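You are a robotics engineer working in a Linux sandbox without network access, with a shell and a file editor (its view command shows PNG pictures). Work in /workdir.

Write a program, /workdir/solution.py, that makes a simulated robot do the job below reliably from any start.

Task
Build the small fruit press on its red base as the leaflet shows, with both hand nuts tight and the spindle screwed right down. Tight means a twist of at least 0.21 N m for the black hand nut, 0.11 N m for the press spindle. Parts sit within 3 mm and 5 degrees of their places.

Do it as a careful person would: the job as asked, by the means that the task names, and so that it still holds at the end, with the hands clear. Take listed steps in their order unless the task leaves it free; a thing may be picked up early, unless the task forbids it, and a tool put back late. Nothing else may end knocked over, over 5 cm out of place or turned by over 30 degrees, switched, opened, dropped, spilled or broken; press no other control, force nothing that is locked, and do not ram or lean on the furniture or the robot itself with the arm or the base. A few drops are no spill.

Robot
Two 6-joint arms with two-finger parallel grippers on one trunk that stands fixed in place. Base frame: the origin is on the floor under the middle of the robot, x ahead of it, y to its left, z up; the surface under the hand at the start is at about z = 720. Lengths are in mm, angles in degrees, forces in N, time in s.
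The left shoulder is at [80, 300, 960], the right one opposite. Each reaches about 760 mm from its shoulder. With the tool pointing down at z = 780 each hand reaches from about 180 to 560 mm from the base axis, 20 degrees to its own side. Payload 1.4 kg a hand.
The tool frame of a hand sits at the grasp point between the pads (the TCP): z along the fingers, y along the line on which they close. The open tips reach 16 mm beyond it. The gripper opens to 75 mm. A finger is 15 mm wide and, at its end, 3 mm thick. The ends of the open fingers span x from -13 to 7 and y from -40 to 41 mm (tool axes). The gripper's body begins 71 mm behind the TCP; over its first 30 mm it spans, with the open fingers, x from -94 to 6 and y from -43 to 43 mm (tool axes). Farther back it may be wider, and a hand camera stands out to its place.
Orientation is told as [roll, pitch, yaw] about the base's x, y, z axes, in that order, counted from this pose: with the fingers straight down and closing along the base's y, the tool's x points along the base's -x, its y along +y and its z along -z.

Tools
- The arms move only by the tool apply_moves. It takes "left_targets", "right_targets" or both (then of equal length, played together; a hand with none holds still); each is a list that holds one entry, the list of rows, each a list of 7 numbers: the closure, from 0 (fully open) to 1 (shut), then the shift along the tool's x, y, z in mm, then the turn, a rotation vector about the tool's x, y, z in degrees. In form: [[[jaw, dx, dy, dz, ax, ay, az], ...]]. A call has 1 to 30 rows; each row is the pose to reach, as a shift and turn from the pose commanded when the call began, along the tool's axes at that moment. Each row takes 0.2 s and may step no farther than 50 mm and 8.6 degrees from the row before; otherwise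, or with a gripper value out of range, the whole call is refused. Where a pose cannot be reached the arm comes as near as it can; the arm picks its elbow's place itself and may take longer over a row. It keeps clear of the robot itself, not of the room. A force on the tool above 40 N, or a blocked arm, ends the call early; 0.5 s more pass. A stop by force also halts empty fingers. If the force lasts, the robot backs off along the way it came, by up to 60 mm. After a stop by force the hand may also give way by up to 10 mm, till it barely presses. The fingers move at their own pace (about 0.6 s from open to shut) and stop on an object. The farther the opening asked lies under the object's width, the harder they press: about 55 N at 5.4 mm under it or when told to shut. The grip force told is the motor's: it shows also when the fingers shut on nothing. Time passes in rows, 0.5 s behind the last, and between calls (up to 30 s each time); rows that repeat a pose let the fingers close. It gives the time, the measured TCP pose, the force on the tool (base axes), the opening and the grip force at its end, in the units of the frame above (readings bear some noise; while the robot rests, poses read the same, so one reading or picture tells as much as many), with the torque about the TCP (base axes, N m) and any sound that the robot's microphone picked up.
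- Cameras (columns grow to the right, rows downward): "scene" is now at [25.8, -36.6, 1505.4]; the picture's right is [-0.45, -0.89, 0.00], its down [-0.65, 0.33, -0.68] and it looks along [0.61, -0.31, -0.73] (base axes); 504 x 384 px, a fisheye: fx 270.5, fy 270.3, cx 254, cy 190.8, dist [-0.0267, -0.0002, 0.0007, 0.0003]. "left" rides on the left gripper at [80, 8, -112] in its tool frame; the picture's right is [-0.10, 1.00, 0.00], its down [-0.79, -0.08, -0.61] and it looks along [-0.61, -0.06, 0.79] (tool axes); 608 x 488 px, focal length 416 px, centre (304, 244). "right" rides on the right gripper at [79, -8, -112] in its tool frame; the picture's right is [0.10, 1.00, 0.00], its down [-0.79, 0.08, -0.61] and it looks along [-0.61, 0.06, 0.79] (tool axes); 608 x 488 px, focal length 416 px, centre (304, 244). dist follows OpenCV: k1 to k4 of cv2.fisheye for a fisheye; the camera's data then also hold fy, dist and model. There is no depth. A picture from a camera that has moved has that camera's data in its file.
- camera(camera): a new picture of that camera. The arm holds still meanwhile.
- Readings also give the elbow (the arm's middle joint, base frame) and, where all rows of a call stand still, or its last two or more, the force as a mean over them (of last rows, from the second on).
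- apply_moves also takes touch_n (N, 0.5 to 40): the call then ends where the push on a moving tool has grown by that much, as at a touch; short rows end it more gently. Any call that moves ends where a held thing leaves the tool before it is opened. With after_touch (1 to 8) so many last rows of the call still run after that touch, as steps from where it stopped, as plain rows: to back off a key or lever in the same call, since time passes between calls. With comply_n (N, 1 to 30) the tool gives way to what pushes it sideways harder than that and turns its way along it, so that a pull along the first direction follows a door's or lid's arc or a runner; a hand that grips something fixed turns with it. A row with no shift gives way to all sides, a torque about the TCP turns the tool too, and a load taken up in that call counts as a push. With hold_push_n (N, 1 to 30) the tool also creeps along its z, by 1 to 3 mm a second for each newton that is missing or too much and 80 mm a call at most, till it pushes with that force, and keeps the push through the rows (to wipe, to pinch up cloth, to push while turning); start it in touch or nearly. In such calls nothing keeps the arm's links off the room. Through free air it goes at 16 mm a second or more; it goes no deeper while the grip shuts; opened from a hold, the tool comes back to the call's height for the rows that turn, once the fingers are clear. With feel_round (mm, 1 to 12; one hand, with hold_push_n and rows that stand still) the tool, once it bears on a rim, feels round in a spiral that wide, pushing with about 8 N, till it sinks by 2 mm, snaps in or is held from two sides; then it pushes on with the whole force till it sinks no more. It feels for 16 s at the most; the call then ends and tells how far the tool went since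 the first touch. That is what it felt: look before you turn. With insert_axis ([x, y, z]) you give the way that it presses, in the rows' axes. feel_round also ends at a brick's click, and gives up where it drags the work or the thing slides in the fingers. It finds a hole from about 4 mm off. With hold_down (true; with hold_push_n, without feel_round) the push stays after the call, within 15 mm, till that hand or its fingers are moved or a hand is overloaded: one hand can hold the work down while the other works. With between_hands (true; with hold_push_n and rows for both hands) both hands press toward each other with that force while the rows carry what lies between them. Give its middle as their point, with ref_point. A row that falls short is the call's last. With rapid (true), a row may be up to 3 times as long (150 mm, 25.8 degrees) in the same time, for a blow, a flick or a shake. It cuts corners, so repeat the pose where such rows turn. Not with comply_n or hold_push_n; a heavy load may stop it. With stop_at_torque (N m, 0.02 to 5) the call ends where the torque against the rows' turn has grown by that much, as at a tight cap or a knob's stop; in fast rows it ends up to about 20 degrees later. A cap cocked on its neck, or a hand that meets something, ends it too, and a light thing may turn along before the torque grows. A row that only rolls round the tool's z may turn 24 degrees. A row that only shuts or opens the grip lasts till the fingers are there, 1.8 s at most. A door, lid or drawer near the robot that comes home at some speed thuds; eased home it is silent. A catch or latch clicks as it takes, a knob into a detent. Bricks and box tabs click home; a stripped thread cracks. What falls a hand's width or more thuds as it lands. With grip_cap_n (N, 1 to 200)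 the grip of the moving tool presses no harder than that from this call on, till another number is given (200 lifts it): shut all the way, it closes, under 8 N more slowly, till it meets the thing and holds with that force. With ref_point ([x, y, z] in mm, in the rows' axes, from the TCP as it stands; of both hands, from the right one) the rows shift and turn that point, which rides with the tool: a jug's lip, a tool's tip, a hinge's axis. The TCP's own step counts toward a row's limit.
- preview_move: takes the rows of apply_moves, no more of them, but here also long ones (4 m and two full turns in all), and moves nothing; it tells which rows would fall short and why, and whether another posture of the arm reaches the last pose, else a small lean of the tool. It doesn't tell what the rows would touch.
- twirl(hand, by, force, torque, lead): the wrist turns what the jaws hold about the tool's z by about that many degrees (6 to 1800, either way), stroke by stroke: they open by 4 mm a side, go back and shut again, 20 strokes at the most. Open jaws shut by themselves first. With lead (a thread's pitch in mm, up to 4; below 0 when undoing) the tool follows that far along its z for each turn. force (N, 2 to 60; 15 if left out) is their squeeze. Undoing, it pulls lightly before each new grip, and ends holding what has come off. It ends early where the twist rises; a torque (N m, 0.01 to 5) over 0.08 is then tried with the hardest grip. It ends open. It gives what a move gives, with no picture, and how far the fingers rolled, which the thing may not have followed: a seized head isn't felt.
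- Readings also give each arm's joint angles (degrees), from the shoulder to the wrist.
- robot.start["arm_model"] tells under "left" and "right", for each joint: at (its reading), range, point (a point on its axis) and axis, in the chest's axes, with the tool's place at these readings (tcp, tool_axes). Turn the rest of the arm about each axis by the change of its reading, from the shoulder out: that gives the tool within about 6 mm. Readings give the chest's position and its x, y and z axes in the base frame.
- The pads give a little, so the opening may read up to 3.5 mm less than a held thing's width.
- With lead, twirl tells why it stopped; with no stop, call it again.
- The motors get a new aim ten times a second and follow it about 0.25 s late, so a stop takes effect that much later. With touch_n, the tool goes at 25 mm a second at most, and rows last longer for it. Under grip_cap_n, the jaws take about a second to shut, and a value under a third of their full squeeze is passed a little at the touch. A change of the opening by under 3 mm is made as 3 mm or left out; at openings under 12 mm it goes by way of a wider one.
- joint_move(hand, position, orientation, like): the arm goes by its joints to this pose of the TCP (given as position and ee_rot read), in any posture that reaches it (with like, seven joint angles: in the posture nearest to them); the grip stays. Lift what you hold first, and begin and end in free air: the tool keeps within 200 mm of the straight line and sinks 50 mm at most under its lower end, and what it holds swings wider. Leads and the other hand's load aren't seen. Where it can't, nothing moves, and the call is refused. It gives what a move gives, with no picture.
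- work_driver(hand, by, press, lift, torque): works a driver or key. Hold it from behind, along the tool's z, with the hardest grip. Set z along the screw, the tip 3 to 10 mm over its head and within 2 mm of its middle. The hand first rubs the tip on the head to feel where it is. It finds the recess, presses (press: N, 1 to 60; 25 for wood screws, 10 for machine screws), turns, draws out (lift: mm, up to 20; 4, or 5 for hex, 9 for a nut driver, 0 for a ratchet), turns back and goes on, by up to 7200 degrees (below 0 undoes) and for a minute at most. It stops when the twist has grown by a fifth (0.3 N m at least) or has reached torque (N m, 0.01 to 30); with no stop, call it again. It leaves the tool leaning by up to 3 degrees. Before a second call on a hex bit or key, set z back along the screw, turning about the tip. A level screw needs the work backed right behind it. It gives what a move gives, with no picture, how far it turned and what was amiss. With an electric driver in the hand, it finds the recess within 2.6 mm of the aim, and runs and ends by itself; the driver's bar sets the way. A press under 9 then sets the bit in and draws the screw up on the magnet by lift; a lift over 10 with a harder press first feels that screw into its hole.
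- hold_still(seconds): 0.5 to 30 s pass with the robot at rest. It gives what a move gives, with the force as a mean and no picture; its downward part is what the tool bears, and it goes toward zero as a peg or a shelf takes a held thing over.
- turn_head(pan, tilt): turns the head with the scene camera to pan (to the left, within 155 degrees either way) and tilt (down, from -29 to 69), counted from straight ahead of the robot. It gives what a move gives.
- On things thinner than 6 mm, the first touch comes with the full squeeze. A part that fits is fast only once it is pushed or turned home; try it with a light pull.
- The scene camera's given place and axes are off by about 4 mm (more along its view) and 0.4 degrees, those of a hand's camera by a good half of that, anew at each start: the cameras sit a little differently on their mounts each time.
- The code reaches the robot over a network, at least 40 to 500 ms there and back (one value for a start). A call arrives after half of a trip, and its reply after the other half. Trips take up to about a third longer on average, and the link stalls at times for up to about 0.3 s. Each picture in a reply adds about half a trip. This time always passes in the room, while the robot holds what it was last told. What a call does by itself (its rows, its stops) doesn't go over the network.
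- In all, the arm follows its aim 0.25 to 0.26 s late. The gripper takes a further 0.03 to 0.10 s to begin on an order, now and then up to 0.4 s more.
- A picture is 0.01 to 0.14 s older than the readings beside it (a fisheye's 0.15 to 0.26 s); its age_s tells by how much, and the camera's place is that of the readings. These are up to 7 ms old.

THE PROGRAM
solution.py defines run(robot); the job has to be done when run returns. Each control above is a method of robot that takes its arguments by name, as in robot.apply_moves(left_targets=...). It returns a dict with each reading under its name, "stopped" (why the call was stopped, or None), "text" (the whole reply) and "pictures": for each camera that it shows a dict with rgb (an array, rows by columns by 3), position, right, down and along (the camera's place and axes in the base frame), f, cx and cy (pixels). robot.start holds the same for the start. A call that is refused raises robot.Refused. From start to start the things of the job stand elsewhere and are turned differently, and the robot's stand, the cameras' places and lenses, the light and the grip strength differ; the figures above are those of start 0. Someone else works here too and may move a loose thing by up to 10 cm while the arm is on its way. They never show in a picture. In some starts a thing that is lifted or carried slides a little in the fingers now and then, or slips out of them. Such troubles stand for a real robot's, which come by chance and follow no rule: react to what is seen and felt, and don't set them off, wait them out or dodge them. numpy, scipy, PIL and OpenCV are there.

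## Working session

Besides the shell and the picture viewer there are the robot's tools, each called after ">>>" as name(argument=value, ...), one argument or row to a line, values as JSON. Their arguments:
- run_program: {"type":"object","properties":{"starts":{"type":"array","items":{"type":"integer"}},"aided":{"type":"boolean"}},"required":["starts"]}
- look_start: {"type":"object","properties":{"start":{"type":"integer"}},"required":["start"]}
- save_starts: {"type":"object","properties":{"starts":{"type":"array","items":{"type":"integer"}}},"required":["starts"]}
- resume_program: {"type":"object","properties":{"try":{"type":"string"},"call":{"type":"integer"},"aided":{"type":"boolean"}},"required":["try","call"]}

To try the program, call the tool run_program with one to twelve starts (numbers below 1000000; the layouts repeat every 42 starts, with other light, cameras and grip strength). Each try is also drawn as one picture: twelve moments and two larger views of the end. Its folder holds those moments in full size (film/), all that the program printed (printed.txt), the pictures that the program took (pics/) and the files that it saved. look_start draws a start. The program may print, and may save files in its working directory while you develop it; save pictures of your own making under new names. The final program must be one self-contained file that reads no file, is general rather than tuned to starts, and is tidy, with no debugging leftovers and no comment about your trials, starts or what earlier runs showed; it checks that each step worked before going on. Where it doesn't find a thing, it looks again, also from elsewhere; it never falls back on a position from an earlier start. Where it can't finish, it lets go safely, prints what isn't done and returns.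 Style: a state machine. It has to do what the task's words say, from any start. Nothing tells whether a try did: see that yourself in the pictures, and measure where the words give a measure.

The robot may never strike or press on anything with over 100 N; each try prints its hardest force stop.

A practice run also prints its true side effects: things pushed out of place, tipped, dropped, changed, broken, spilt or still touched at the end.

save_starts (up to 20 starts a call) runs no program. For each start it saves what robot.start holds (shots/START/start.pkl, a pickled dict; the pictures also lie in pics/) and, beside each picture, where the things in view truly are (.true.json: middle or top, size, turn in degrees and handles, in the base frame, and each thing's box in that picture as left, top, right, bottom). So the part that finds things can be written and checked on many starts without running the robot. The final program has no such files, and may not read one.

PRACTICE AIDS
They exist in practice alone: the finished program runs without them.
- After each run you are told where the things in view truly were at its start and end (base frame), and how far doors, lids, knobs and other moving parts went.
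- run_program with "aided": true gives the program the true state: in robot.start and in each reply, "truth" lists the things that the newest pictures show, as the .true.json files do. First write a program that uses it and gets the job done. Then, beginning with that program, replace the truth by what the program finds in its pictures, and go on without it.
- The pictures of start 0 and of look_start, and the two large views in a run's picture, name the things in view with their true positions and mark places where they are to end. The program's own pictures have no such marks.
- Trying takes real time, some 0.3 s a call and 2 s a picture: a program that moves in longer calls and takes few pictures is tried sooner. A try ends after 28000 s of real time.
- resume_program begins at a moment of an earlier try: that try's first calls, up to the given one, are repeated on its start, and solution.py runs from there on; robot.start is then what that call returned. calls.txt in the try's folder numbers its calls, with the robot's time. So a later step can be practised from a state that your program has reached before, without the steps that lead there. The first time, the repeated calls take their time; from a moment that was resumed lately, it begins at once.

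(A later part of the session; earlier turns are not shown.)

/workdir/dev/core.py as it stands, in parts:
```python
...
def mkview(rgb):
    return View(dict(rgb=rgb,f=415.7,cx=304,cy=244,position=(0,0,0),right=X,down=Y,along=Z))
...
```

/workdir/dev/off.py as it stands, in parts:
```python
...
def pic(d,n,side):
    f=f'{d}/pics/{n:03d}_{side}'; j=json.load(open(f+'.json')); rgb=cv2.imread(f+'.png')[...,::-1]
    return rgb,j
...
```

```bash
cd /workdir; cat src/g_plan.py src/h_hand.py
```

```text
# ---------------------------------------------------------------- ways to hold the parts

HALVES = (0, 180)
ROUND = tuple(range(0, 360, 12))
APPROACH_PLAY = 12.0
FINGERTIP = np.array([1.0, 0, 15.5])


class Grip:
    """The fingertips go depth beyond a point of the part and close along the part's y, turned by yaw.

    They let go by opening spare more than the width. Steep tilts and long levers are worth avoiding.
    """

    def __init__(self, point, depth, yaw, width, spare, tilt):
        rotation = heading(yaw, tilt)
        self.frame = pose(np.asarray(point, float) - rotation @ (FINGERTIP - depth * Z), rotation)
        self.tilt, self.width, self.spare = tilt, width, spare
        self.cost = 0.06 * tilt + 0.04 * point[2] + 0.25 * max(tilt + point[2] / 2 - 68, 0)


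class Kind:
    """A sort of part: its shape, the turns that leave it the same, and its grips.

    It is lifted straight by lift where it is taken, and lowered straight by drop to its seat.
    If it misses the seat's opening by more than play, it comes to rest rim above the seat.
    """

    def __init__(self, shape, turns, holds, lift, drop, rim, play):
        self.shape, self.turns, self.lift, self.drop, self.rim, self.play = shape, turns, lift, drop, rim, play
        self.grips = [Grip(*hold, tilt) for hold in holds for tilt in range(0, 55, 5)]


STAVE_HOLDS = [((0, 0, 92), 8, 0, 31, 4), ((0, 0, 72), 9, 0, 31, 4), ((0, 0, 86), 9, 90, 12, 6), ((0, 0, 72), 9, 90, 12, 6)]
KINDS = {
    "stave": Kind(make_stave(), HALVES, STAVE_HOLDS, 70, 100, 22.3, (1.4, 0.3)),
    "hoop": Kind(make_hoop(), ROUND, [((0, 68.6, 11), 0, yaw, 16, 6) for yaw in HALVES], 30, 40, 13, (2.5, 2.5)),
    "plunger": Kind(make_plunger(), ROUND, [((0, 0, 116), 8, 0, 28, 10)], 30, 115, 23, (2, 2)),
    "cap": Kind(make_cap(), ROUND, [((0, 0, 7), 3, 0, 30, 10)], 25, 25, 9.7, (1, 1)),
    "crossbar": Kind(make_bar(), HALVES, [((0, 0, 9), 4, 0, 34, 10)], 30, 40, 26.4, (0.5, 0.5)),
    "nut": Kind(make_nut(), ROUND, [((0, 0, 13), 6, 0, 32, 10)], 25, 25, 9.2, (1, 1)),
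    "spindle": Kind(make_spindle(), HALVES, [((0, 0, HANDLE), 8, 0, 28, 10)], 40, 40, 21.3, (0.5, 0.5)),
}


def rate_holds(arm, frames, grips, rise, ignore, extra=0.0):
    """How well the arm can hold the part at each frame with each grip, there and raised by rise."""
    merits = np.full((len(frames), len(grips)), -np.inf)
    tools = np.array([[frame @ grip.frame for grip in grips] for frame in frames])
    facing = wrap(np.degrees(np.arctan2(-tools[..., 0, 1], tools[..., 1, 1])) - arm.bearing(frames[0][:3, 3]))
    rows, columns = np.nonzero(np.abs(facing) < 112)
    joints, slack = arm.reach(tools[rows, columns])
    slack = np.minimum(slack, arm.reach(pose(rise * Z) @ tools[rows, columns])[1])
    openings, costs = np.array([(grip.width + grip.spare + extra, grip.cost) for grip in grips])[columns].T
    for opening in set(openings[slack > 3]):
        some = (slack > 3) & (openings == opening)
        room = arm.clearance(joints[some], opening, ignore, laden=False)
        merits[rows[some], columns[some]] = (0.7 * np.minimum(room, 8) + 3 * np.minimum(room - 2, 0) - costs[some]
                                             + 0.3 * np.minimum(slack[some], 18)
                                             - 0.015 * np.abs(facing[rows[some], columns[some]]))
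    return merits


def spun(frame, turns):
    return [frame @ upright(0, 0, 0, turn) for turn in turns]


class Plan:
    """Which arm takes a thing by which grip, how the thing is turned for that, its seat, and how far
    the arm can turn it clockwise there."""

    def __init__(self, merit, arm, thing, grip, turn, seat, sweep):
        self.merit, self.arm, self.thing, self.grip = merit, arm, thing, grip
        self.turn, self.seat, self.sweep = turn, seat, sweep


def rate_picks(arm, thing):
    kind = KINDS[thing.name]
    return rate_holds(arm, spun(thing.frame, kind.turns), kind.grips, kind.lift, [thing], APPROACH_PLAY)


def rate_places(arm, thing, seats, ignore=()):
    kind = KINDS[thing.name]
    merits = rate_holds(arm, seats, kind.grips, kind.drop, [thing, *ignore])
    return seats, merits, np.zeros(merits.shape)


def rate_turns(arm, thing, seat):
    """Rates the thing's turns on a thread by how far the arm can go on turning it from each."""
    kind, point = KINDS[thing.name], seat[:3, 3]
    seats = spun(upright(*point, arm.bearing(point)), range(80, -81, -10))
    possible = rate_holds(arm, seats, kind.grips, kind.drop, [thing]) > -9
    sweeps = 10.0 * np.array([np.cumprod(possible[first:], 0).sum(0) - 1 for first in range(len(seats))])
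    return seats, np.where(sweeps >= 60, 0.1 * sweeps - [grip.cost for grip in kind.grips], -np.inf), sweeps


def best_plan(arm, thing, picks, seats, places, sweeps):
    kind = KINDS[thing.name]
    total = picks.max(0) + places.max(0)
    grip = total.argmax()
    seat = places[:, grip].argmax()
    return Plan(total[grip], arm, thing, kind.grips[grip], kind.turns[picks[:, grip].argmax()], seats[seat],
                sweeps[seat, grip])


def best_of(plans):
    return max(plans, key=lambda plan: plan.merit)


def plan_move(arms, thing, rate):
    """The best way for one of the arms to bring the thing to one of the places that rate(arm) tells."""
    return best_of(best_plan(arm, thing, rate_picks(arm, thing), *rate(arm)) for arm in arms)


def plan_strokes(arms, thing, seat):
    """The best way for one of the arms to go on turning a thing that is on its thread."""
    free = np.zeros((1, len(KINDS[thing.name].grips)))
    return best_of(best_plan(arm, thing, free, *rate_turns(arm, thing, seat)) for arm in arms)


def plan_relay(arms, thing, rate, spots):
    """The best way to bring the thing to one of the spots, from which an arm can take it further."""
    plans = []
    for spot in spots:
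        plan = plan_move(arms, thing, lambda arm: rate_places(arm, thing, spun(spot, KINDS[thing.name].turns)))
        here, thing.frame = thing.frame, plan.seat
        plan.merit = min(plan.merit, plan_move(arms, thing, rate).merit)
        thing.frame = here
        plans.append(plan)
    return best_of(plans)


def plan_staves(arms, staves, pockets):
    """Shares out the staves among the pockets, which are filled in the given order; a plan for each pocket."""
    room, kind = arms[0].room, KINDS["stave"]
    picks = [[rate_picks(arm, stave) for arm in arms] for stave in staves]
    present, table = list(room.things), []
    for pocket in pockets:
        places = [rate_places(arm, staves[0], spun(pocket, HALVES), staves) for arm in arms]
        table.append([best_of(best_plan(arm, stave, pick, *place) for arm, pick, place in zip(arms, own, places))
                      for stave, own in zip(staves, picks)])
        room.things.append(Thing("stave", kind.shape, pocket))
    room.things[:] = present
    merits = np.maximum([[plan.merit for plan in row] for row in table], -1000)
    return [table[i][j] for i, j in zip(*linear_sum_assignment(merits, maximize=True))]


# ---------------------------------------------------------------- taking and placing

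def fit_thing(arm, view, thing, sigma, reach=0):
    """Fits a thing that stands in the room; reach is how many pixels from its known place it is sought."""
    placed = inv(arm.eye) @ thing.frame
    fit = Fit(view, [thing.shape], lambda x: [placed @ twist(x)], sigma, arm.screens([thing]))
    if reach:
        fit.search(reach)
        fit.refine((3, 2))
    fit.refine()
    LOG('  fit', thing.name, fit.x, fit.found, fit.share)
    SHOW(thing.name, view, fit)
    return fit


def update(arm, view, thing, sigma, reach=0):
    fit = fit_thing(arm, view, thing, sigma, reach)
    if fit.found[0] < 15 or fit.share[0] < 0.65:
        raise Trouble(f"the {thing.name} is not where it was")
    thing.frame = thing.frame @ twist(fit.x)


def look_at_load(arm, view):
    """Measures how the load lies in the hand, where it may have slid down and tipped."""
    hand, screens = inv(arm.calibration.mount), arm.screens([arm.load])

    def about(held, sigma):
        return Fit(view, [arm.load.shape], lambda x: [hand @ twist(x) @ held], sigma, screens)

    fit = about(arm.as_taken, [1.5, 0.4, 1.5, 0.3, 1.5, 0.25]).refine((5, 3, 2, 1.2, 0.8, 0.6))
    wide = about(arm.as_taken, [8, 0.4, 15, 0.3, 6, 0.25])
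    wide.search(2, [(*(-down * arm.as_taken[:3, 2]), 0, tip, 0) for down in range(-8, 25, 2) for tip in range(-9, 10, 3)])
    slid = about(twist(wide.x) @ arm.as_taken, [2.5, 0.4, 2.5, 0.3, 3, 0.25]).refine((3, 2, 1.2, 0.8, 0.6))
    LOG('  load', arm.load.name, fit.x, fit.found, fit.share, 'wide', wide.x + slid.x, slid.found, slid.share, 'op', arm.opening)
    if slid.found[0] > fit.found[0] + 4 and slid.share[0] > fit.share[0] + 0.08:
        arm.in_hand = arm.as_taken = inv(hand) @ slid.scene(slid.x)[0]
        LOG('SLID'); SHOW('load', view, slid)
    else:
        arm.in_hand = twist(fit.x) @ arm.as_taken
        SHOW('load', view, fit)


def grips(arm, grip):
    return grip.width - 4.5 < arm.opening < grip.width + 2.5


def take(plan):
    arm, thing, grip = plan.arm, plan.thing, plan.grip
    thing.frame = thing.frame @ upright(0, 0, 0, plan.turn)
    arm.set_opening(grip.width + grip.spare + APPROACH_PLAY)
    backs = np.array([thing.frame @ grip.frame @ pose((0, 0, -back)) for back in (110, 90, 70, 50)])
    joints, slack = arm.reach(backs)
    arm.travel(backs[((slack > 2) & (arm.clearance(joints) > 8)).argmax()])
    update(arm, arm.look(), thing, [10, 10, 1.5, 0.7, 0.7, 3], 25)
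    arm.go(thing.frame @ grip.frame @ pose((0, 0, -38)))
    update(arm, arm.look(), thing, [2, 2, 1, 0.5, 0.5, 1])
    arm.settle(thing.frame @ grip.frame, 1.0, 12)
    error = untwist(inv(arm.tool) @ thing.frame @ grip.frame)
    LOG('  grasp err', untwist(inv(thing.frame @ grip.frame) @ arm.tool))
    arm.set_opening(0, grip_cap_n=200)
    LOG('  opening', arm.opening)
    if not grips(arm, grip):
        raise Trouble(f"the fingers missed the {thing.name}")
    arm.load = thing
    arm.in_hand = arm.as_taken = twist(error * (1, 0, 1, 0, 1, 0)) @ inv(grip.frame)
    arm.go(arm.column(arm.tool, 30), 10)
    LOG('  lifted', arm.tool[:3, 3], arm.opening, arm.force)


def offset_from(arm, seat):
    """Where the load is, in its seat's axes."""
    return untwist(inv(seat) @ arm.tool @ arm.in_hand)


def holding_at(arm, seat, offset):
    return seat @ pose(offset) @ inv(arm.in_hand)


def hover(arm, seat, height):
    """Brings the load to this height over its seat and lines it up by the camera. Gives the last view."""
    low = holding_at(arm, seat, height * Z)
    top = arm.column(low, 6)
    arm.travel(top)
    rise = height + top[2, 3] - low[2, 3]
    while True:
        view = arm.look()
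        look_at_load(arm, view)
        arm.sight_base(view)
        LOG('  hover', rise, offset_from(arm, seat))
        if rise < height + 25:
            return view
        arm.settle(holding_at(arm, seat, rise * Z), 1.2)
        rise = height + 6
        arm.go(holding_at(arm, seat, rise * Z), 7)


def cross_check(arm, helper, seat):
    """Lets the other hand's camera see how the load stands over the base."""
    helper.travel(helper.viewpoint(seat[:3, 3] + 50 * helper.outward * Y, -10 * helper.outward, 35, 260))
    view = helper.look()
    arm.load.frame = arm.tool @ arm.in_hand
    if helper.sight_base(view):
        fit = fit_thing(helper, view, arm.load, [2, 2, 1.5, 0.7, 0.7, 0.7])
        if fit.share[0] > 0.65:
            arm.bias = arm.load.frame @ twist(fit.x) @ inv(arm.load.frame) @ arm.bias
    helper.park()


class Opening:
    """Where an opening may lie about its supposed place, given the landings that missed it."""

    MARKS = np.linspace(-4, 4, 41)

    def __init__(self, play):
        self.play = play
        self.odds = (2 + self.MARKS[:, None] ** 2 + self.MARKS ** 2) ** -2.5

    def hits(self, places, axis, blur):
        return 1 / (1 + np.exp((np.abs(np.subtract.outer(places, self.MARKS)) - self.play[axis]) / blur))

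    def aim(self):
        chance = self.hits(self.MARKS, 0, 0.3) @ self.odds @ self.hits(self.MARKS, 1, 0.3)
        return self.MARKS[list(np.unravel_index(chance.argmax(), chance.shape))]

    def missed(self, place):
        self.odds *= 1 - 0.9 * np.outer(self.hits(place[0], 0, 0.18), self.hits(place[1], 1, 0.18))


def wanted_height(arm, seat):
    return (inv(seat) @ arm.frame_at(arm.wanted) @ arm.in_hand)[2, 3]


def peck(arm, seat, place, rim):
    """Lifts the load just clear of the rim and sets it down lightly at this place."""
    for _ in range(3):
        arm.go(holding_at(arm, seat, (*place, rim + 7)), 7)
        if abs(offset_from(arm, seat)[2] - rim - 7) < 3:
            break
    arm.follow(arm.path_through([holding_at(arm, seat, (*place, rim + rise)) for rise in (5, 2.5, 0, -2.5, -5, -7)]), False)
    return offset_from(arm, seat)


def rock_in(arm, seat, across, way, rim):
    """Sets the load down leaning, so that one corner dips into the opening, slides it along the seat's y
    till that corner meets the wall, and rights it."""
    marks = (0, 4, 12, 16)
    steps = np.array([np.interp(np.arange(17), marks, values)
                      for values in ((-3, -3, 11, 0.5), (7, -3.5, -7, -15), (3, 3, 3, 0))]).T
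    frames = [seat @ pose((across, way * along, rim + rise), rot(-X * way * lean)) @ inv(arm.in_hand)
              for along, rise, lean in steps]
    for _ in range(3):
        arm.go(frames[0], 7)
        if np.abs(offset_from(arm, seat)[:3] - (across, -3 * way, rim + 7)).max() < 1.8:
            break
    LOG('  start', offset_from(arm, seat))
    arm.follow(arm.path_through(frames[1:]), False)
    return offset_from(arm, seat)


def press(arm, seat, depth=7.0):
    """Lowers the load, as it lies, till it bears on its seat. Tells how high it stays."""
    arm.go(shifted(arm.frame_at(arm.wanted), -Z * (depth + wanted_height(arm, seat))), 4, free=False)
    LOG('  pressed', offset_from(arm, seat), arm.force)
    return offset_from(arm, seat)[2]


def insert(arm, seat):
    """Tries the load on its seat's opening till it sinks in, and presses it home."""
    kind = KINDS[arm.load.name]
    opening, correction, levels = Opening(kind.play), np.zeros(2), [kind.rim]
    for _ in range(24):
        aim = opening.aim()
        landing = peck(arm, seat, aim + correction, kind.rim)
        LOG('  peck', aim, correction, landing, arm.force)
        caught = landing[2] < np.median(levels) - 1.0
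        if caught and press(arm, seat) < 3.5:
            return
        levels.append(landing[2])
        opening.missed(landing)
        correction += 0.6 * np.clip(aim - landing[:2], -3, 3)
        if caught or len(levels) % 6 == 0:
            arm.go(holding_at(arm, seat, (kind.rim + 8) * Z), 7, free=False)
            look_at_load(arm, arm.look())
    raise Trouble(f"the {arm.load.name} does not go in")


def insert_crossbar(arm, seat):
    """Sets the crossbar on the studs, and rubs it about in growing circles till it slides down them."""
    rim = KINDS["crossbar"].rim
    arm.settle(holding_at(arm, seat, (rim + 7) * Z))
    arm.go(holding_at(arm, seat, (rim - 14) * Z), 3, free=False)
    for radius in range(2, 12):
        LOG('  wiggle', radius, offset_from(arm, seat), arm.force)
        if offset_from(arm, seat)[2] < rim - 6 and press(arm, seat) < 3.5:
            return
        ring = radius * compass(np.arange(0, 361, 45.0)) + (offset_from(arm, seat)[2] - 14) * Z
        arm.follow(arm.path_through([holding_at(arm, seat, point) for point in ring]), False)
    raise Trouble("the crossbar does not go on")


def insert_stave(arm, seat):
    """Rocks the stave into its pocket, from either side in turn, and presses it down."""
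    rim = KINDS["stave"].rim
    for attempt, across in enumerate((0, 0, 0, 0.9, -0.9, -0.9, 0.9, 0, 1.8, -1.8, -1.8, 1.8)):
        landing = rock_in(arm, seat, across, (-1) ** attempt, rim)
        LOG('  rock', attempt, landing, arm.force)
        if landing[2] < rim - 5 and press(arm, seat) < rim - 10:
            return
        arm.go(holding_at(arm, seat, (rim + 7) * Z), 5, free=False)
        look_at_load(arm, arm.look())
    raise Trouble("the stave does not go in")


def withdraw(arm, grip):
    arm.set_opening(grip.width + grip.spare)
    arm.go(arm.tool @ pose((0, 0, -45)), 10)


def release(arm, grip):
    arm.load.frame = arm.tool @ arm.in_hand
    arm.load = None
    withdraw(arm, grip)
```

```bash
cd /workdir; cat src/i_screw.py src/k_job.py dev/j1.py dev/devlog.py mk.sh
```

```text
# ---------------------------------------------------------------- screwing

NUT_PITCH = 1.5
NUT_TWIST = 0.42
SPINDLE_PITCH = 1.75
SPINDLE_TWIST = 0.22
THREAD_START = {"nut": 9.2, "spindle": 11.3}


def swing(arm, seat, held, height, start, end, free, **options):
    """Swings the hand about the seat's axis, where a part at this height lies in it as held tells."""
    shares = eased(int(abs(end - start) / 7.7) + 1)
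    frames = [seat @ upright(0, 0, height, start + share * (end - start)) @ inv(held) for share in shares]
    arm.follow(arm.path_through(frames), free, **options)


def start_thread(arm, seat, sweep):
    """Sets the load on its thread, turns it under a light push, and tries with a light pull if it has taken."""
    kind, start = KINDS[arm.load.name], THREAD_START[arm.load.name]
    opening = Opening(kind.play)
    for _ in range(10):
        axis = seat @ pose((*opening.aim(), 0))
        arm.settle(holding_at(arm, axis, (kind.rim + 6) * Z), 0.5, 7)
        arm.go(holding_at(arm, axis, (start - 11) * Z), 3, free=False)
        landing = offset_from(arm, seat)
        LOG('  landed', opening.aim(), landing, arm.force)
        if landing[2] < start + 5:
            swing(arm, axis, arm.in_hand, start - 11, 0, -sweep, False)
            low, swung = offset_from(arm, seat)[2], axis @ upright(0, 0, 0, -sweep)
            arm.go(holding_at(arm, swung, (low + 13) * Z), 4, free=False)
            LOG('  turned', low, 'pulled', offset_from(arm, seat), arm.force)
            if offset_from(arm, seat)[2] < low + 6:
                arm.go(holding_at(arm, swung, low * Z), 4, free=False)
                return
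            arm.go(holding_at(arm, swung, (kind.rim + 10) * Z), 4, free=False)
            swing(arm, axis, arm.in_hand, kind.rim + 10, -sweep, 0, True)
        else:
            arm.go(holding_at(arm, axis, (kind.rim + 10) * Z), 4, free=False)
        opening.missed(landing)
        look_at_load(arm, arm.look())
    raise Trouble(f"the {arm.load.name} does not take its thread")


def gauge(arm, thing, seat, yaws=(0,)):
    """Looks how high the thing stands on its thread, and how it is turned."""
    view = arm.look()
    arm.sight_base(view)
    placed = inv(arm.eye) @ upright(*seat[:2, 3], thing.frame[2, 3], yaw_of(thing.frame))
    fit = Fit(view, [thing.shape], lambda x: [placed @ upright(*x)], [1, 1, 3, 90], arm.screens([thing]))
    if len(yaws) > 1:
        fit.search(14, [(0, 0, 0, yaw) for yaw in yaws])
    fit.refine((4, 2.5, 1.5, 0.8, 0.6))
    LOG('  gauge', thing.name, fit.x, fit.found, fit.share, 'h', (arm.eye @ fit.scene(fit.x)[0])[2, 3] - seat[2, 3])
    SHOW(thing.name, view, fit)
    if fit.found[0] < 15 or fit.share[0] < 0.55:
        raise Trouble(f"the {thing.name} is not on its thread")
    thing.frame = arm.eye @ fit.scene(fit.x)[0]
    return thing.frame[2, 3] - seat[2, 3]


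def tighten(arm, seat, held, height):
    """Turns on in small steps for as long as the nut resists. Tells if it is tight."""
    arm.set_opening(0, grip_cap_n=200)
    start = offset = yaw_of(inv(seat) @ arm.tool @ held)
    twists = [0.0]
    while offset > start - 24 and (len(twists) < 3 or twists[-1] > 0.2):
        swing(arm, seat, held, height, offset, offset - 3, False)
        offset -= 3
        twists.append(arm.moment[2])
        LOG('  twist', start - offset, start - yaw_of(inv(seat) @ arm.tool @ held), arm.moment)
        if min(twists[-2:]) > NUT_TWIST:
            return True
    return False


def run_nut_down(plan):
    """Turns a nut that has taken its thread stroke by stroke, till it is tight."""
    arm, nut, seat, grip = plan.arm, plan.thing, plan.seat, plan.grip
    held, height = inv(grip.frame), nut.frame[2, 3] - seat[2, 3]
    arm.set_opening(grip.width + grip.spare)
    arm.travel(seat @ pose(height * Z) @ grip.frame @ pose((0, 0, -45)))
    height = gauge(arm, nut, seat)
    arm.settle(seat @ pose(height * Z) @ grip.frame, 1.0, 12)
    for stroke in range(40):
        arm.set_opening(grip.width + grip.spare)
        swing(arm, seat, held, height, yaw_of(inv(seat) @ arm.tool @ held), 0, True)
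        if stroke % 4 == 0:
            nut.frame = seat @ pose(height * Z)
            height = gauge(arm, nut, seat)
        arm.set_opening(0, grip_cap_n=22)
        try:
            swing(arm, seat, held, height, 0, -plan.sweep, False, stop_at_torque=0.25)
            resists = height < -0.5
        except Stopped:
            resists = True
        turn = -yaw_of(inv(seat) @ arm.tool @ held)
        height = max(height - NUT_PITCH * turn / 360, -1)
        LOG('  stroke', stroke, turn, height, arm.moment, arm.opening)
        if resists and height < 2 and tighten(arm, seat, held, height):
            nut.frame = seat
            return
    raise Trouble("the nut does not get tight")


class Crank:
    """Drives the spindle's handle round with the closed fingertips of the arm that is best placed for it."""

    RADIUS = 29.0
    TIP = np.array([-1.0, 0, 13])

    def __init__(self, arms, spindle, seat):
        self.spindle, self.seat = spindle, seat
        self.height = spindle.frame[2, 3] - seat[2, 3]
        self.lean(*max(itertools.product(arms, range(20, 45, 5)), key=self.rate))

    def lean(self, arm, tilt):
        bearing = arm.bearing(self.seat[:3, 3])
        self.arm, self.rotation = arm, heading(bearing, tilt)
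        self.near = bearing + 180
        self.centre = self.seat[:3, 3] + 2 * compass(bearing) + (HANDLE - 5) * Z

    def rate(self, choice):
        self.lean(*choice)
        slack = self.arm.reach(np.array([self.frame(angle, rise, 42) for angle in range(0, 360, 45) for rise in (0, 50)]))[1]
        return min(slack.min(), 12) - 0.3 * abs(choice[1] - 30)

    def frame(self, angle, height, radius=RADIUS):
        return pose(self.centre + radius * compass(float(angle)) + height * Z - self.rotation @ self.TIP, self.rotation)

    @property
    def tip(self):
        return carry(self.arm.tool, self.TIP)

    @property
    def angle(self):
        x, y, _ = self.tip - self.centre
        return np.degrees(np.arctan2(y, x))

    def gauge(self):
        self.arm.travel(self.frame(self.near, self.height + 30))
        self.spindle.frame = self.seat @ pose(self.height * Z)
        self.height = gauge(self.arm, self.spindle, self.seat, range(0, 180, 10))

    def holds_against_push(self):
        """Pushes the handle on, harder and harder. Tells if it stands the twist that makes it tight."""
        start = self.angle
        for force in (4, 7, 10, 12, 14):
            way = compass(self.angle - 90)
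            self.arm.push(self.tip, force * way)
            felt = -self.arm.force @ way * np.linalg.norm((self.tip - self.seat[:3, 3])[:2]) / 1000
            LOG('  push', force, wrap(start - self.angle), self.tip - self.centre, self.arm.force, felt)
            if wrap(start - self.angle) > 22:
                return False
            if force >= 10 and felt > SPINDLE_TWIST:
                return True
        return False

    def turn(self):
        """Cranks till the handle stands fast. Tells if it did."""
        arm, tight = self.arm, False
        angle = self.near + wrap(yaw_of(self.spindle.frame) + 80 - self.near, 180)
        arm.settle(self.frame(angle, self.height + 25, 40), 1.5)
        arm.settle(self.frame(angle, self.height, 40), 1.5, 8)
        arm.go(self.frame(angle, self.height), 8)
        while self.height > -3 and not tight:
            stride = 180 if self.height > 3 else 90
            arm.follow(arm.path_through([self.frame(angle - gone, max(self.height, 0))
                                         for gone in np.arange(18, stride + 1, 18)]), False)
            angle -= stride
            self.height -= SPINDLE_PITCH * stride / 360
            LOG('  crank', wrap(angle - self.near), self.height, wrap(self.angle - angle), self.tip - self.centre, arm.force)
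            if wrap(self.angle - angle) > 35:
                tight = self.holds_against_push()
                angle = self.angle
                arm.go(self.frame(angle, max(self.height, 0)), 6, free=False)
        self.height = max(self.height, 0)
        for rise in (0, 30):
            arm.go(self.frame(angle + 25, self.height + rise, 38), 8, free=False)
        return tight


# ---------------------------------------------------------------- the job

POCKET_ORDER = (36, -36, 108, -108, 180, 0, 72, -72, 144, -144)


class Step:
    """A part that is to go to a seat, in one of the given turns."""

    def __init__(self, name, seat, turns=()):
        self.name, self.seat, self.turns = name, seat, turns
        self.thing = None


def leaflet(base):
    steps = [Step("stave", base @ upright(0, 0, FLOOR, angle) @ pose(POCKET_RADIUS * X), HALVES) for angle in POCKET_ORDER]
    return steps + [Step("hoop", base @ pose((FLOOR + 85) * Z), range(0, 360, 36)),
                    Step("plunger", base @ pose(FLOOR * Z), ROUND),
                    Step("cap", base @ pose((FLOOR + STEM_TOP) * Z), ROUND),
                    Step("crossbar", base @ upright(0, 0, SHOULDER, 90), HALVES),
                    Step("nut", base @ pose((0, POST, SHOULDER + BAR_HEIGHT))),
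                    Step("nut", base @ pose((0, -POST, SHOULDER + BAR_HEIGHT))),
                    Step("spindle", base @ pose(172.2 * Z))]


class Job:
    """The state machine: each state does its work, checks it, and gives the next state."""

    def __init__(self, robot):
        self.robot = robot
        self.room = self.plan = self.trouble = None
        self.arms, self.steps = [], []
        self.setbacks = 0

    def run(self, state):
        while state:
            LOG('STATE', state.__name__, 't', self.robot.t, 'call', self.robot.n)
            try:
                state = state()
            except (Trouble, self.robot.Refused) as trouble:
                LOG('TROUBLE', trouble)
                self.trouble, self.failed = str(trouble), state
                self.setbacks += 1
                state = self.recover

    @property
    def step(self):
        return self.steps[0]

    def other(self, arm):
        return self.arms[arm is self.arms[0]]

    def alone(self, arm):
        self.other(arm).park()
        return arm

    def loose(self, name):
        return [thing for thing in self.room.named(name) if not thing.built]

    def choose(self):
        if not self.steps:
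            return self.finish
        step, parts = self.step, self.loose(self.step.name)
        if not parts:
            raise Trouble(f"no {step.name} is in sight")
        if step.name == "stave":
            pockets = [step.seat for step in self.steps if step.name == "stave"]
            self.plan = plan_staves(self.arms, parts, pockets[:len(parts)])[0]
        elif step.turns:
            self.plan = plan_move(self.arms, parts[0], lambda arm: rate_places(arm, parts[0], spun(step.seat, step.turns)))
        else:
            self.plan = best_of(plan_move(self.arms, part, lambda arm: rate_turns(arm, part, step.seat)) for part in parts)
        p = self.plan
        LOG('MOVE', p.thing.name, p.arm.side, p.merit, p.grip.width, p.grip.tilt, p.thing.frame[:3, 3], p.seat[:3, 3], p.sweep)
        if self.plan.merit < -40:
            raise Trouble(f"the {step.name} is out of reach")
        return self.fetch

    def fetch(self):
        self.alone(self.plan.arm)
        take(self.plan)
        return self.bring

    def bring(self):
        plan, name = self.plan, self.step.name
        view = hover(plan.arm, plan.seat, KINDS[name].rim + 7)
        if name == "cap":
            plunger = self.room.named("plunger")[0]
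            update(plan.arm, view, plunger, [2, 2, 1, 0.3, 0.3, 0.01])
            plan.seat = pose(carry(plunger.frame, STEM_TOP * Z), plan.seat[:3, :3])
        elif name == "crossbar":
            cross_check(plan.arm, self.other(plan.arm), plan.seat)
        return self.fit

    def fit(self):
        plan, name = self.plan, self.step.name
        if name in THREAD_START:
            start_thread(plan.arm, plan.seat, plan.sweep)
        else:
            {"stave": insert_stave, "crossbar": insert_crossbar}.get(name, insert)(plan.arm, plan.seat)
        release(plan.arm, plan.grip)
        self.step.thing = plan.thing
        return {"nut": self.screw_nut, "spindle": self.screw_spindle}.get(name, self.check)

    def check(self):
        arm, thing, seat = self.plan.arm, self.step.thing, self.plan.seat
        view = arm.look()
        arm.sight_base(view)
        thing.frame = seat
        fit = fit_thing(arm, view, thing, [2, 2, 4, 2, 2, 2], 10)
        LOG('CHECK', thing.name, fit.x, fit.found, fit.share)
        return self.tick_off

    def screw_nut(self):
        nut = self.step.thing
        self.plan = plan_strokes(self.arms, nut, self.step.seat)
        LOG('SCREW', self.plan.arm.side, self.plan.grip.tilt, self.plan.sweep)
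        self.alone(self.plan.arm)
        run_nut_down(self.plan)
        withdraw(self.plan.arm, self.plan.grip)
        return self.tick_off

    def screw_spindle(self):
        crank = Crank(self.arms, self.step.thing, self.step.seat)
        self.alone(crank.arm).set_opening(0)
        crank.gauge()
        for _ in range(3):
            tight = crank.turn()
            crank.gauge()
            if tight and crank.height < 1.5:
                return self.tick_off
        raise Trouble("the spindle does not get tight")

    def tick_off(self):
        self.steps.pop(0).thing.built = True
        SAVE(f's{len(self.steps)}', self.robot, self)
        return self.choose

    def finish(self):
        for arm in self.arms:
            arm.park()
        print("The press is built.")


KIND={'oak stave':'stave','iron hoop':'hoop','wooden plunger':'plunger','brass thrust cap':'cap','black hand nut':'nut','red crossbar':'crossbar','press spindle':'spindle'}
def brief(T): return [(KIND.get(t['name'],t['name']),*map(int,t['centre']),int(t['yaw']),t['tilt']) for t in T]
_look=Arm.look; SHOTS=[]; LOOKS=[]
def look(self):
    v=_look(self); r=self.robot
    LOOKS.append(dict(n=r.n,side=self.side,tool=self.tool,mount=self.calibration.mount,opening=self.opening,load=self.load and self.load.name,as_taken=self.load and self.as_taken,truth=r.last.get('truth',[]),things=[(t.name,t.frame,t.built,t is self.load) for t in self.room.things],f=_N[0]+1,joints=self.joints))
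    if len(LOOKS)%5==0 or self.load: DUMP('looks.pkl',LOOKS)
    if self.load:
        c=carry(self.tool@self.in_hand,Z*{'stave':50,'hoop':10,'plunger':69.5,'cap':7,'crossbar':9,'nut':10,'spindle':37}[self.load.name]); T=[t for t in r.last.get('truth',[]) if KIND.get(t['name'])==self.load.name]
        if T: t=min(T,key=lambda t:np.linalg.norm(t['centre']-c)); LOG('  HELD',t['centre']-c,t['tilt'],'est',lean_of(self.tool@self.in_hand),'op',self.opening)
    return v
Arm.look=look
def shot(job,a,tag):
    v=a.look(); a.sight_base(v); SHOTS.append(dict(tag=tag,side=a.side,pic=a.robot.last['pictures'][a.side],eye=a.eye,mount=a.calibration.mount,opening=a.opening,truth=a.robot.last['truth'],doubt=a.calibration.doubt(a.joints)[0])); DUMP('shots.pkl',SHOTS); return a.robot.last['truth']
def overview(job,tag):
    T=[]
    for a in job.arms:
        job.alone(a); a.set_opening(75)
        for y in ((270,70) if a.side=='left' else (-370,-150)):
            a.travel(pose((290,y,1010),heading(0,0))); T+=shot(job,a,tag)
        a.park()
    r=job.robot.camera(camera='scene'); SHOTS.append(dict(tag=tag,side='scene',pic=r['pictures']['scene'],truth=r['truth'])); DUMP('shots.pkl',SHOTS); T+=r['truth']; U=[]
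    for t in T:
        if not any(u['name']==t['name'] and np.linalg.norm(np.subtract(u['centre'],t['centre']))<4 for u in U): U.append(t)
    U=[t for t in U if t['centre'][1]>-480 and t['centre'][0]<730]; LOG('OVERVIEW',sorted(brief(U))); return U
def adopt(job,U):
    room=job.room; room.things[:]=[t for t in room.things if t.built or t.name in('base','robot','rack','holder')]
    for t in U:
        if t['name'] in KIND and t['tilt']<5 and t['foot_top_z'][0]<735:
            k=KIND[t['name']]; room.things.append(Thing(k,KINDS[k].shape,upright(*t['centre'][:2],t['foot_top_z'][0],t['yaw']+90*(k=='spindle'))))
def start(job):
    robot=job.robot; robot.turn_head(pan=-5,tilt=58)
    W=upright(475,-59,720); room=job.room=Room(Thing('base',make_base(),W)); room.far=720; room.right=-480
    job.arms=[Arm(robot,s,room) for s in ('left','right')]; job.steps=leaflet(W)
    for a in job.arms: a.park()
    r=robot.camera(camera='scene'); SHOTS.append(dict(tag='first',side='scene',pic=r['pictures']['scene'],truth=r['truth']))
    for a in job.arms: a.calibrate(4); a.park()
    U=overview(job,'start'); adopt(job,U)
    for sg in (1,-1):
        st=[t for t in room.things if t.name=='stave' and sg*t.frame[1,3]>0]
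        room.things.append(Thing('rack',make_rack(),upright(*np.mean([t.frame[:2,3] for t in st],0),720,yaw_of(st[0].frame))))
    for t in room.named('spindle'): room.things.append(Thing('holder',make_holder(),t.frame))
    room.clutter=0
    for a in job.arms: a.calibrate(12); LOG(a.calibration.x,a.friction.state.T); a.park()
    SAVE('cal',robot,job); return job.choose
def recover(job):
    if job.setbacks>6: return None
    for a in job.arms:
        if a.load:
            a.follow([a.joints]*3,False); LOG('  had',a.load.name,a.opening,a.tool[:3,3]); shot(job,a,'held')
            if grips(a,job.plan.grip): LOG('STILL HELD'); a.go(a.column(a.tool,20),8); return job.bring
            a.load=None
        if a.tool[2,3]<1000:
            try: a.set_opening(max(a.opening,20)+8); a.go(a.tool@pose((0,0,-50)),10)
            except Trouble: pass
    if job.step.thing: return job.failed
    adopt(job,overview(job,'trouble%d'%job.setbacks))
    if not job.loose(job.step.name):
        if job.step.name!='stave': return None
        job.steps.pop(0)
    return job.choose
Job.recover=recover; Job.start=start
def run(robot):
    job=Job(Counting(robot)); job.run(job.start); print('left',len(job.steps),'setbacks',job.setbacks); LOG('END',len(job.steps),job.setbacks)
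import pickle as _pk, time as _tm
np.set_printoptions(precision=2,suppress=True,linewidth=220)
_T0=_tm.time()
def LOG(*a):
    with open('log.txt','a') as f: print('%.0f'%(_tm.time()-_T0),*[round(float(x),2) if isinstance(x,(float,np.floating)) else x for x in a],file=f)
def DUMP(name,o): _pk.dump(o,open(name,'wb'))
_N=[0]
def SHOW(name,view,fit,sc=2):
    im=cv2.resize((255*(view.rgb[...,::-1]/255).clip(0,1)**0.7).astype('u1'),None,fx=sc,fy=sc,interpolation=cv2.INTER_CUBIC); P=[]
    for t in fit.traces():
        t.scan(3); pl,w=t.match(np.zeros(len(t.points)),0.7); P+=list(t.pixels)
        for p,ww in zip(t.pixels,w): cv2.circle(im,tuple(np.round(((p+0.5)*sc-0.5)*8).astype(int)),10,(0,255,0) if ww>0.3 else (255,0,255),-1,cv2.LINE_AA,3)
    if view.bend is None: im=im[::-1,::-1]
    _N[0]+=1; cv2.imwrite('f%03d_%s.jpg'%(_N[0],name),im,[cv2.IMWRITE_JPEG_QUALITY,85])
    with open('log.txt','a') as f: print('      -> f%03d'%_N[0],file=f)
import io as _io, base64 as _b64
class Counting:
    def __init__(s,r,n=0): s.r=r; s.n=n; s.start=r.start; s.Refused=r.Refused; s.truth=[]; s.t=0
    def __getattr__(s,k):
        v=getattr(s.r,k)
        def f(**kw):
            s.n+=1; out=v(**kw); s.last=out; s.t=out.get('t',s.t)
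            if out.get('truth'): s.truth=out['truth']
            for l in out['text'].split('\n'):
                if l.strip() and not l.startswith(('left_','right_','chest','head','t:','left joints allow','right joints allow')) and k!='camera' and 'truth' not in l[:8]: LOG('  TEXT',s.n,l[:200])
            return out
        return f
def SAVE(name,robot,state):
    G=globals()
    class P(_pk.Pickler):
        def persistent_id(s,o):
            if o is robot: return 'robot'
            if isinstance(o,type) and G.get(o.__name__) is o and o.__module__==Thing.__module__: return 'c:'+o.__name__
            for k,v in KINDS.items():
                if o is v.shape: return 's:'+k
    with open(name+'.pkl','wb') as f: _pk.dump(robot.n,f); P(f).dump(state)
    LOG('CHECKPOINT',name,'call',robot.n,'t',robot.t)
def LOAD(path,robot):
    G=globals()
    class U(_pk.Unpickler):
        def persistent_load(s,k): return robot if k=='robot' else G[k[2:]] if k[0]=='c' else KINDS[k[2:]].shape
    with open(path,'rb') as f: robot.n=_pk.load(f); return U(f).load()
def TRUE(robot,word):
    LOG('  TRUTH',[(t['name'][-6:],t['centre'],t['foot_top_z'],t['yaw'],t['tilt']) for t in robot.truth if word in t['name']])
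FR=[]
_follow=Arm.follow
def _f(self,path,free=True,**o):
    j0=self.joints.copy(); c0=self.command.copy(); st=self.friction.state.copy()
    _follow(self,path,free,**o)
    FR.append(dict(side=self.side,free=free,j0=j0,c0=c0,path=np.array(path),cmd=self.command.copy(),j=self.joints.copy(),slop=self.slop,state=st,load=self.load.name if self.load else None,F=self.force,M=self.moment,w=self.chain.weight(self.joints)[0]))
    if len(FR)%10==0: DUMP('fr.pkl',FR)
Arm.follow=_f
#!/bin/bash
# mk.sh extra-files... : builds solution.py from src/*.py and dev extras
cd /workdir; cat src/*.py "$@" > solution.py; python3 -m pyflakes solution.py 2>/dev/null | head; python3 -m py_compile solution.py
```

```bash
cd /workdir; cat dev/off.py dev/w3.py dev/w4.py dev/core.py dev/tb.sh dev/fs.py; ls runs | tail -15; ls runs/030_start5 | head -40; ls runs/030_start5/pics | head -30
```

```text
from core import *
import json
def SHOW(*a): pass
KIND={'oak stave':'stave','iron hoop':'hoop','wooden plunger':'plunger','brass thrust cap':'cap','black hand nut':'nut','red crossbar':'crossbar','press spindle':'spindle'}
MID={'stave':50,'hoop':10,'plunger':69.5,'cap':7,'crossbar':9,'nut':10,'spindle':37}
SH={k:v.shape for k,v in KINDS.items()}; SH.update(base=make_base(),rack=make_rack(),holder=make_holder())
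def pic(d,n,side):
    f=f'{d}/pics/{n:03d}_{side}'; j=json.load(open(f+'.json')); rgb=cv2.imread(f+'.png')[...,::-1]
    return rgb,j
def looks(pat):
    for f in sorted(glob.glob(f'/workdir/runs/{pat}/looks.pkl')):
        d=f.rsplit('/',1)[0]
        for L in pickle.load(open(f,'rb')): L['dir']=d; L['st']=d.split('start')[1]; yield L
def viewof(L): return mkview(pic(L['dir'],L['n'],L['side'])[0])
def screens_of(L,eye,skip,load=None):
    hand=inv(L['mount']); S=[(make_gripper(L['opening']),hand,1.5)]
    for n,fr,built,isload in L['things']:
        if n in SH and not skip(n,built,isload): S.append((SH[n],hand@L['as_taken'] if isload else inv(eye)@fr,1.5))
    return S
from off import *
out=[]; first=None; prev=None
for L in looks('030*'):
    if not L['load']: first=None; continue
    if first is None: first=L['as_taken']; k=0
    k+=1
    if k>3: continue
    v=viewof(L); eye=L['tool']@L['mount']; W=L['things'][0][1]
    f=Fit(v,[SH['base']],lambda x:[inv(eye@twist(x))@W],[1.5,1.5,1.5,.25,.25,.25],screens_of(L,eye,lambda n,b,l:n=='base')).refine()
    if f.found[0]<40: continue
    tool=eye@twist(f.x)@inv(L['mount']); hand=inv(L['mount']); S=screens_of(L,eye,lambda n,b,l:l)
    t=Fit(v,[SH[L['load']]],lambda x:[hand@twist(x)@first],[1.5,.4,1.5,.3,1.5,.25],S).refine((5,3,2,1.2,.8,.6))
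    w=Fit(v,[SH[L['load']]],lambda x:[hand@twist(x)@first],[5,.4,5,.5,5,.5],S,t.x).refine((2,1.2,.8,.6))
    c=lambda H: carry(tool@H,MID[L['load']]*Z)
    T=[q for q in L['truth'] if KIND.get(q['name'])==L['load']]
    if not T: continue
    q=min(T,key=lambda q:np.linalg.norm(q['centre']-c(first)))
    out.append(dict(st=L['st'],n=L['n'],k=k,side=L['side'],load=L['load'],op=L['opening'],tool=tool,first=first,true=np.array(q['centre']),tilt=q['tilt'],a=c(first),t=c(twist(t.x)@first),w=c(twist(w.x)@first),tx=t.x,wx=w.x,share=(t.share[0],w.share[0])))
pickle.dump(out,open('/workdir/dev/w3.pkl','wb'))
from off import *
O=pickle.load(open('w3.pkl','rb')); off=np.array([0.3,1.3,0])
def kind(o): return o['load']+('T' if o['load']=='stave' and o['op']<20 else '')
for K in sorted({kind(o) for o in O}):
    R=[]
    for o in O:
        if kind(o)!=K or o['k']>2 or abs((o['true']-o['a'])[2])>4.5: continue
        y=o['tool'][:3,1]; B=np.array([np.cross(y,Z),y,Z])
        R.append(np.r_[B@(o['true']-off-o['a']),B@(o['true']-off-o['t']),B@(o['true']-off-o['w']),o['tx'][[0,2,4]],o['wx'][[0,2,4]]])
    R=np.array(R); print(K,len(R)); np.set_printoptions(precision=1); print('  mean',*R.mean(0).reshape(-1,3)); print('  sd  ',*R.std(0).reshape(-1,3))
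import sys,glob,pickle; sys.path.insert(0,'/workdir/dev')
for _f in sorted(glob.glob('/workdir/src/*.py')): exec(compile(open(_f).read(),_f,'exec'))
exec(open('/workdir/dev/parts_p.py').read())
np.set_printoptions(precision=2,suppress=True,linewidth=200)
def LOG(*a): pass
def mkview(rgb):
    return View(dict(rgb=rgb,f=415.7,cx=304,cy=244,position=(0,0,0),right=X,down=Y,along=Z))
def draw(view,traces,sc=2,g=0.7):
    im=cv2.resize((255*(view.rgb[...,::-1]/255).clip(0,1)**g).astype('u1'),None,fx=sc,fy=sc,interpolation=cv2.INTER_CUBIC)
    for t in traces:
        t.scan(3); pl,w=t.match(np.zeros(len(t.points)),0.7)
        for p,ww in zip(t.pixels,w): cv2.circle(im,tuple(np.round(((p+0.5)*sc-0.5)*8).astype(int)),8,(0,255,0) if ww>0.3 else (255,0,255),-1,cv2.LINE_AA,3)
    return im[::-1,::-1].copy() if view.bend is None else im
def crop(view,traces,sc=3,size=150,g=0.7):
    im=draw(view,traces,sc,g); p=np.vstack([t.pixels for t in traces]); c=(p.min(0)+p.max(0))/2 if len(p) else np.array([300,240])
    if view.bend is None: c=np.array([view.width,view.height])-c
    return cv2.getRectSubPix(im,(int(size*sc),int(size*sc)),tuple(map(float,c*sc)))
def sheet(ims,cols,name='/workdir/dev/m.png'):
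    ims=list(ims)
    while len(ims)%cols: ims.append(ims[0]*0)
    cv2.imwrite(name,np.vstack([np.hstack(ims[i:i+cols]) for i in range(0,len(ims),cols)]))
#!/bin/bash
# tb.sh run start before [nth] [after]
f=/workdir/runs/$1_start$2/log.txt
awk '/-> f/{printf " %s",$2; next}{printf "\n%s",$0}' $f | grep -v -E "STATE|CHECKPOINT|TEXT" | sed -E 's/ +/ /g; s/\[ /[/g' > /tmp/l.txt
n=$(grep -n TROUBLE /tmp/l.txt | sed -n ${4:-1}p | cut -d: -f1)
sed -n "$((n-$3>0?n-$3:1)),$((n+${5:-0}))p" /tmp/l.txt | cut -c1-190
import sys,cv2,glob,numpy as np
# fs.py cols scale run_start:n,n,n ...   (n = fNNN overlay; pN = pics/N)
cols,sc=int(sys.argv[1]),float(sys.argv[2]); ims=[]
for a in sys.argv[3:]:
    r,ns=a.split(':'); run,st=r.split('_'); d=f'/workdir/runs/{run}_start{st}'
    for n in ns.split(','):
        f=glob.glob(f'{d}/pics/{int(n[1:]):03d}_*.png' if n[0]=='p' else f'{d}/f{int(n):03d}_*')[0]; im=cv2.imread(f)
        if n[0]=='p' and 'scene' not in f: im=im[::-1,::-1]
        im=cv2.resize(im,(int(1216*sc),int(976*sc)),interpolation=cv2.INTER_AREA); cv2.putText(im,st+' '+f.split('/')[-1],(4,14),0,0.5,(0,255,255),1); ims.append(im)
while len(ims)%cols: ims.append(ims[0]*0)
cv2.imwrite('/workdir/dev/m.png',np.vstack([np.hstack(ims[i:i+cols]) for i in range(0,len(ims),cols)]))
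028_start0
029_start2
029_start3
030_start10
030_start11
030_start12
030_start13
030_start14
030_start15
030_start4
030_start5
030_start6
030_start7
030_start8
030_start9
cal.pkl
calls.txt
f001_stave.jpg
f002_stave.jpg
f003_load.jpg
f004_load.jpg
f005_stave.jpg
f006_stave.jpg
f007_stave.jpg
f008_load.jpg
f009_load.jpg
f010_stave.jpg
f011_stave.jpg
f012_stave.jpg
f013_load.jpg
f014_load.jpg
f015_load.jpg
f016_stave.jpg
f017_stave.jpg
f018_stave.jpg
f019_load.jpg
f020_load.jpg
f021_stave.jpg
f022_stave.jpg
f023_stave.jpg
f024_load.jpg
f025_load.jpg
f026_load.jpg
f027_stave.jpg
f028_stave.jpg
f029_stave.jpg
f030_load.jpg
f031_load.jpg
f032_stave.jpg
f033_stave.jpg
f034_stave.jpg
f035_load.jpg
f036_load.jpg
f037_stave.jpg
f038_stave.jpg
000_left.json
000_left.png
000_right.json
000_right.png
000_scene.json
000_scene.png
003_scene.json
003_scene.png
005_left.json
005_left.png
008_left.json
008_left.png
010_left.json
010_left.png
013_left.json
013_left.png
017_right.json
017_right.png
020_right.json
020_right.png
022_right.json
022_right.png
025_right.json
025_right.png
032_left.json
032_left.png
034_left.json
034_left.png
039_right.json
039_right.png
```

```bash
cd /workdir/dev; python3 - <<'E'
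import re
s=open('off.py').read()
s=s.replace("""        for L in pickle.load(open(f,'rb')): L['dir']=d; L['st']=d.split('start')[1]; yield L
def viewof(L): return mkview(pic(L['dir'],L['n'],L['side'])[0])""","""        P=[p for p in sorted(glob.glob(d+'/pics/*.png'),key=lambda p:int(p.rsplit('/',1)[1].split('_')[0])) if 'scene' not in p and '/000_' not in p]
        for L,p in zip(pickle.load(open(f,'rb')),P):
            assert L['side'] in p,(p,L['n']); L['dir']=d; L['st']=d.split('start')[1]; L['png']=p; yield L
def viewof(L): return mkview(cv2.imread(L['png'])[...,::-1])""")
open('off.py','w').write(s)
E
time python3 w3.py && python3 w4.py
```

```text
cap 16
  mean [-0.7 -0.4 -1.1] [ 0.2 -0.4 -1.1] [ 0.5 -0.4 -1.3] [ 0.8 -0.5  0.2] [ 0.9 -0.8  0.3]
  sd   [0.7 0.4 1. ] [0.4 0.5 0.6] [0.4 0.5 0.6] [0.6 0.7 0.2] [0.6 0.9 0.3]
hoop 14
  mean [ 2.5 -0.8 -2. ] [ 0.8 -0.9 -2. ] [ 0.6 -0.9 -1.8] [-1.6  0.3 -0.1] [-1.8  0.5 -0. ]
  sd   [1.  0.3 0.9] [0.7 0.3 0.4] [0.4 0.3 0.4] [0.4 0.7 0.3] [0.9 0.6 0.3]
nut 2
  mean [ 1.3  0.3 -3. ] [ 1.8  0.4 -1.7] [ 1.7  0.3 -1.6] [ 1.3  0.8 -1. ] [ 1.2  0.9 -1.1]
  sd   [0.6 0.1 1.3] [0.7 0.1 0.4] [0.5 0.1 0.3] [0.7 0.7 0.9] [0.6 0.8 1. ]
plunger 11
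  mean [-0.5 -0.2 -2.2] [ 0.4 -0.2 -2.1] [ 0.4 -0.2 -2.2] [ 0.7 -0.3  0.1] [ 0.8 -0.4  0. ]
  sd   [1.3 0.3 0.7] [0.4 0.3 0.5] [0.4 0.3 0.5] [1.2 0.7 0.3] [1.3 0.8 0.2]
stave 99
  mean [-1.6 -0.2 -0. ] [-1.  -0.2 -0.2] [-0.7 -0.2 -0.4] [ 0.4 -0.4  0.3] [ 0.7 -0.8  0.1]
  sd   [1.6 0.5 1.1] [1.1 0.5 0.7] [1.2 0.5 0.8] [0.8 0.7 0.5] [1.  0.9 0.5]
staveT 49
  mean [ 0.6 -0.2 -0.9] [ 1.1 -0.2 -1. ] [ 1.7 -0.2 -1.1] [ 0.2 -0.2  0.3] [ 0.5 -0.4  0.7]
  sd   [1.8 0.5 1.3] [1.3 0.6 1.1] [1.4 0.6 1.3] [0.8 0.7 0.5] [1.4 1.3 0.9]
real	0m25.778s
user	0m25.620s
sys	0m0.200s
```

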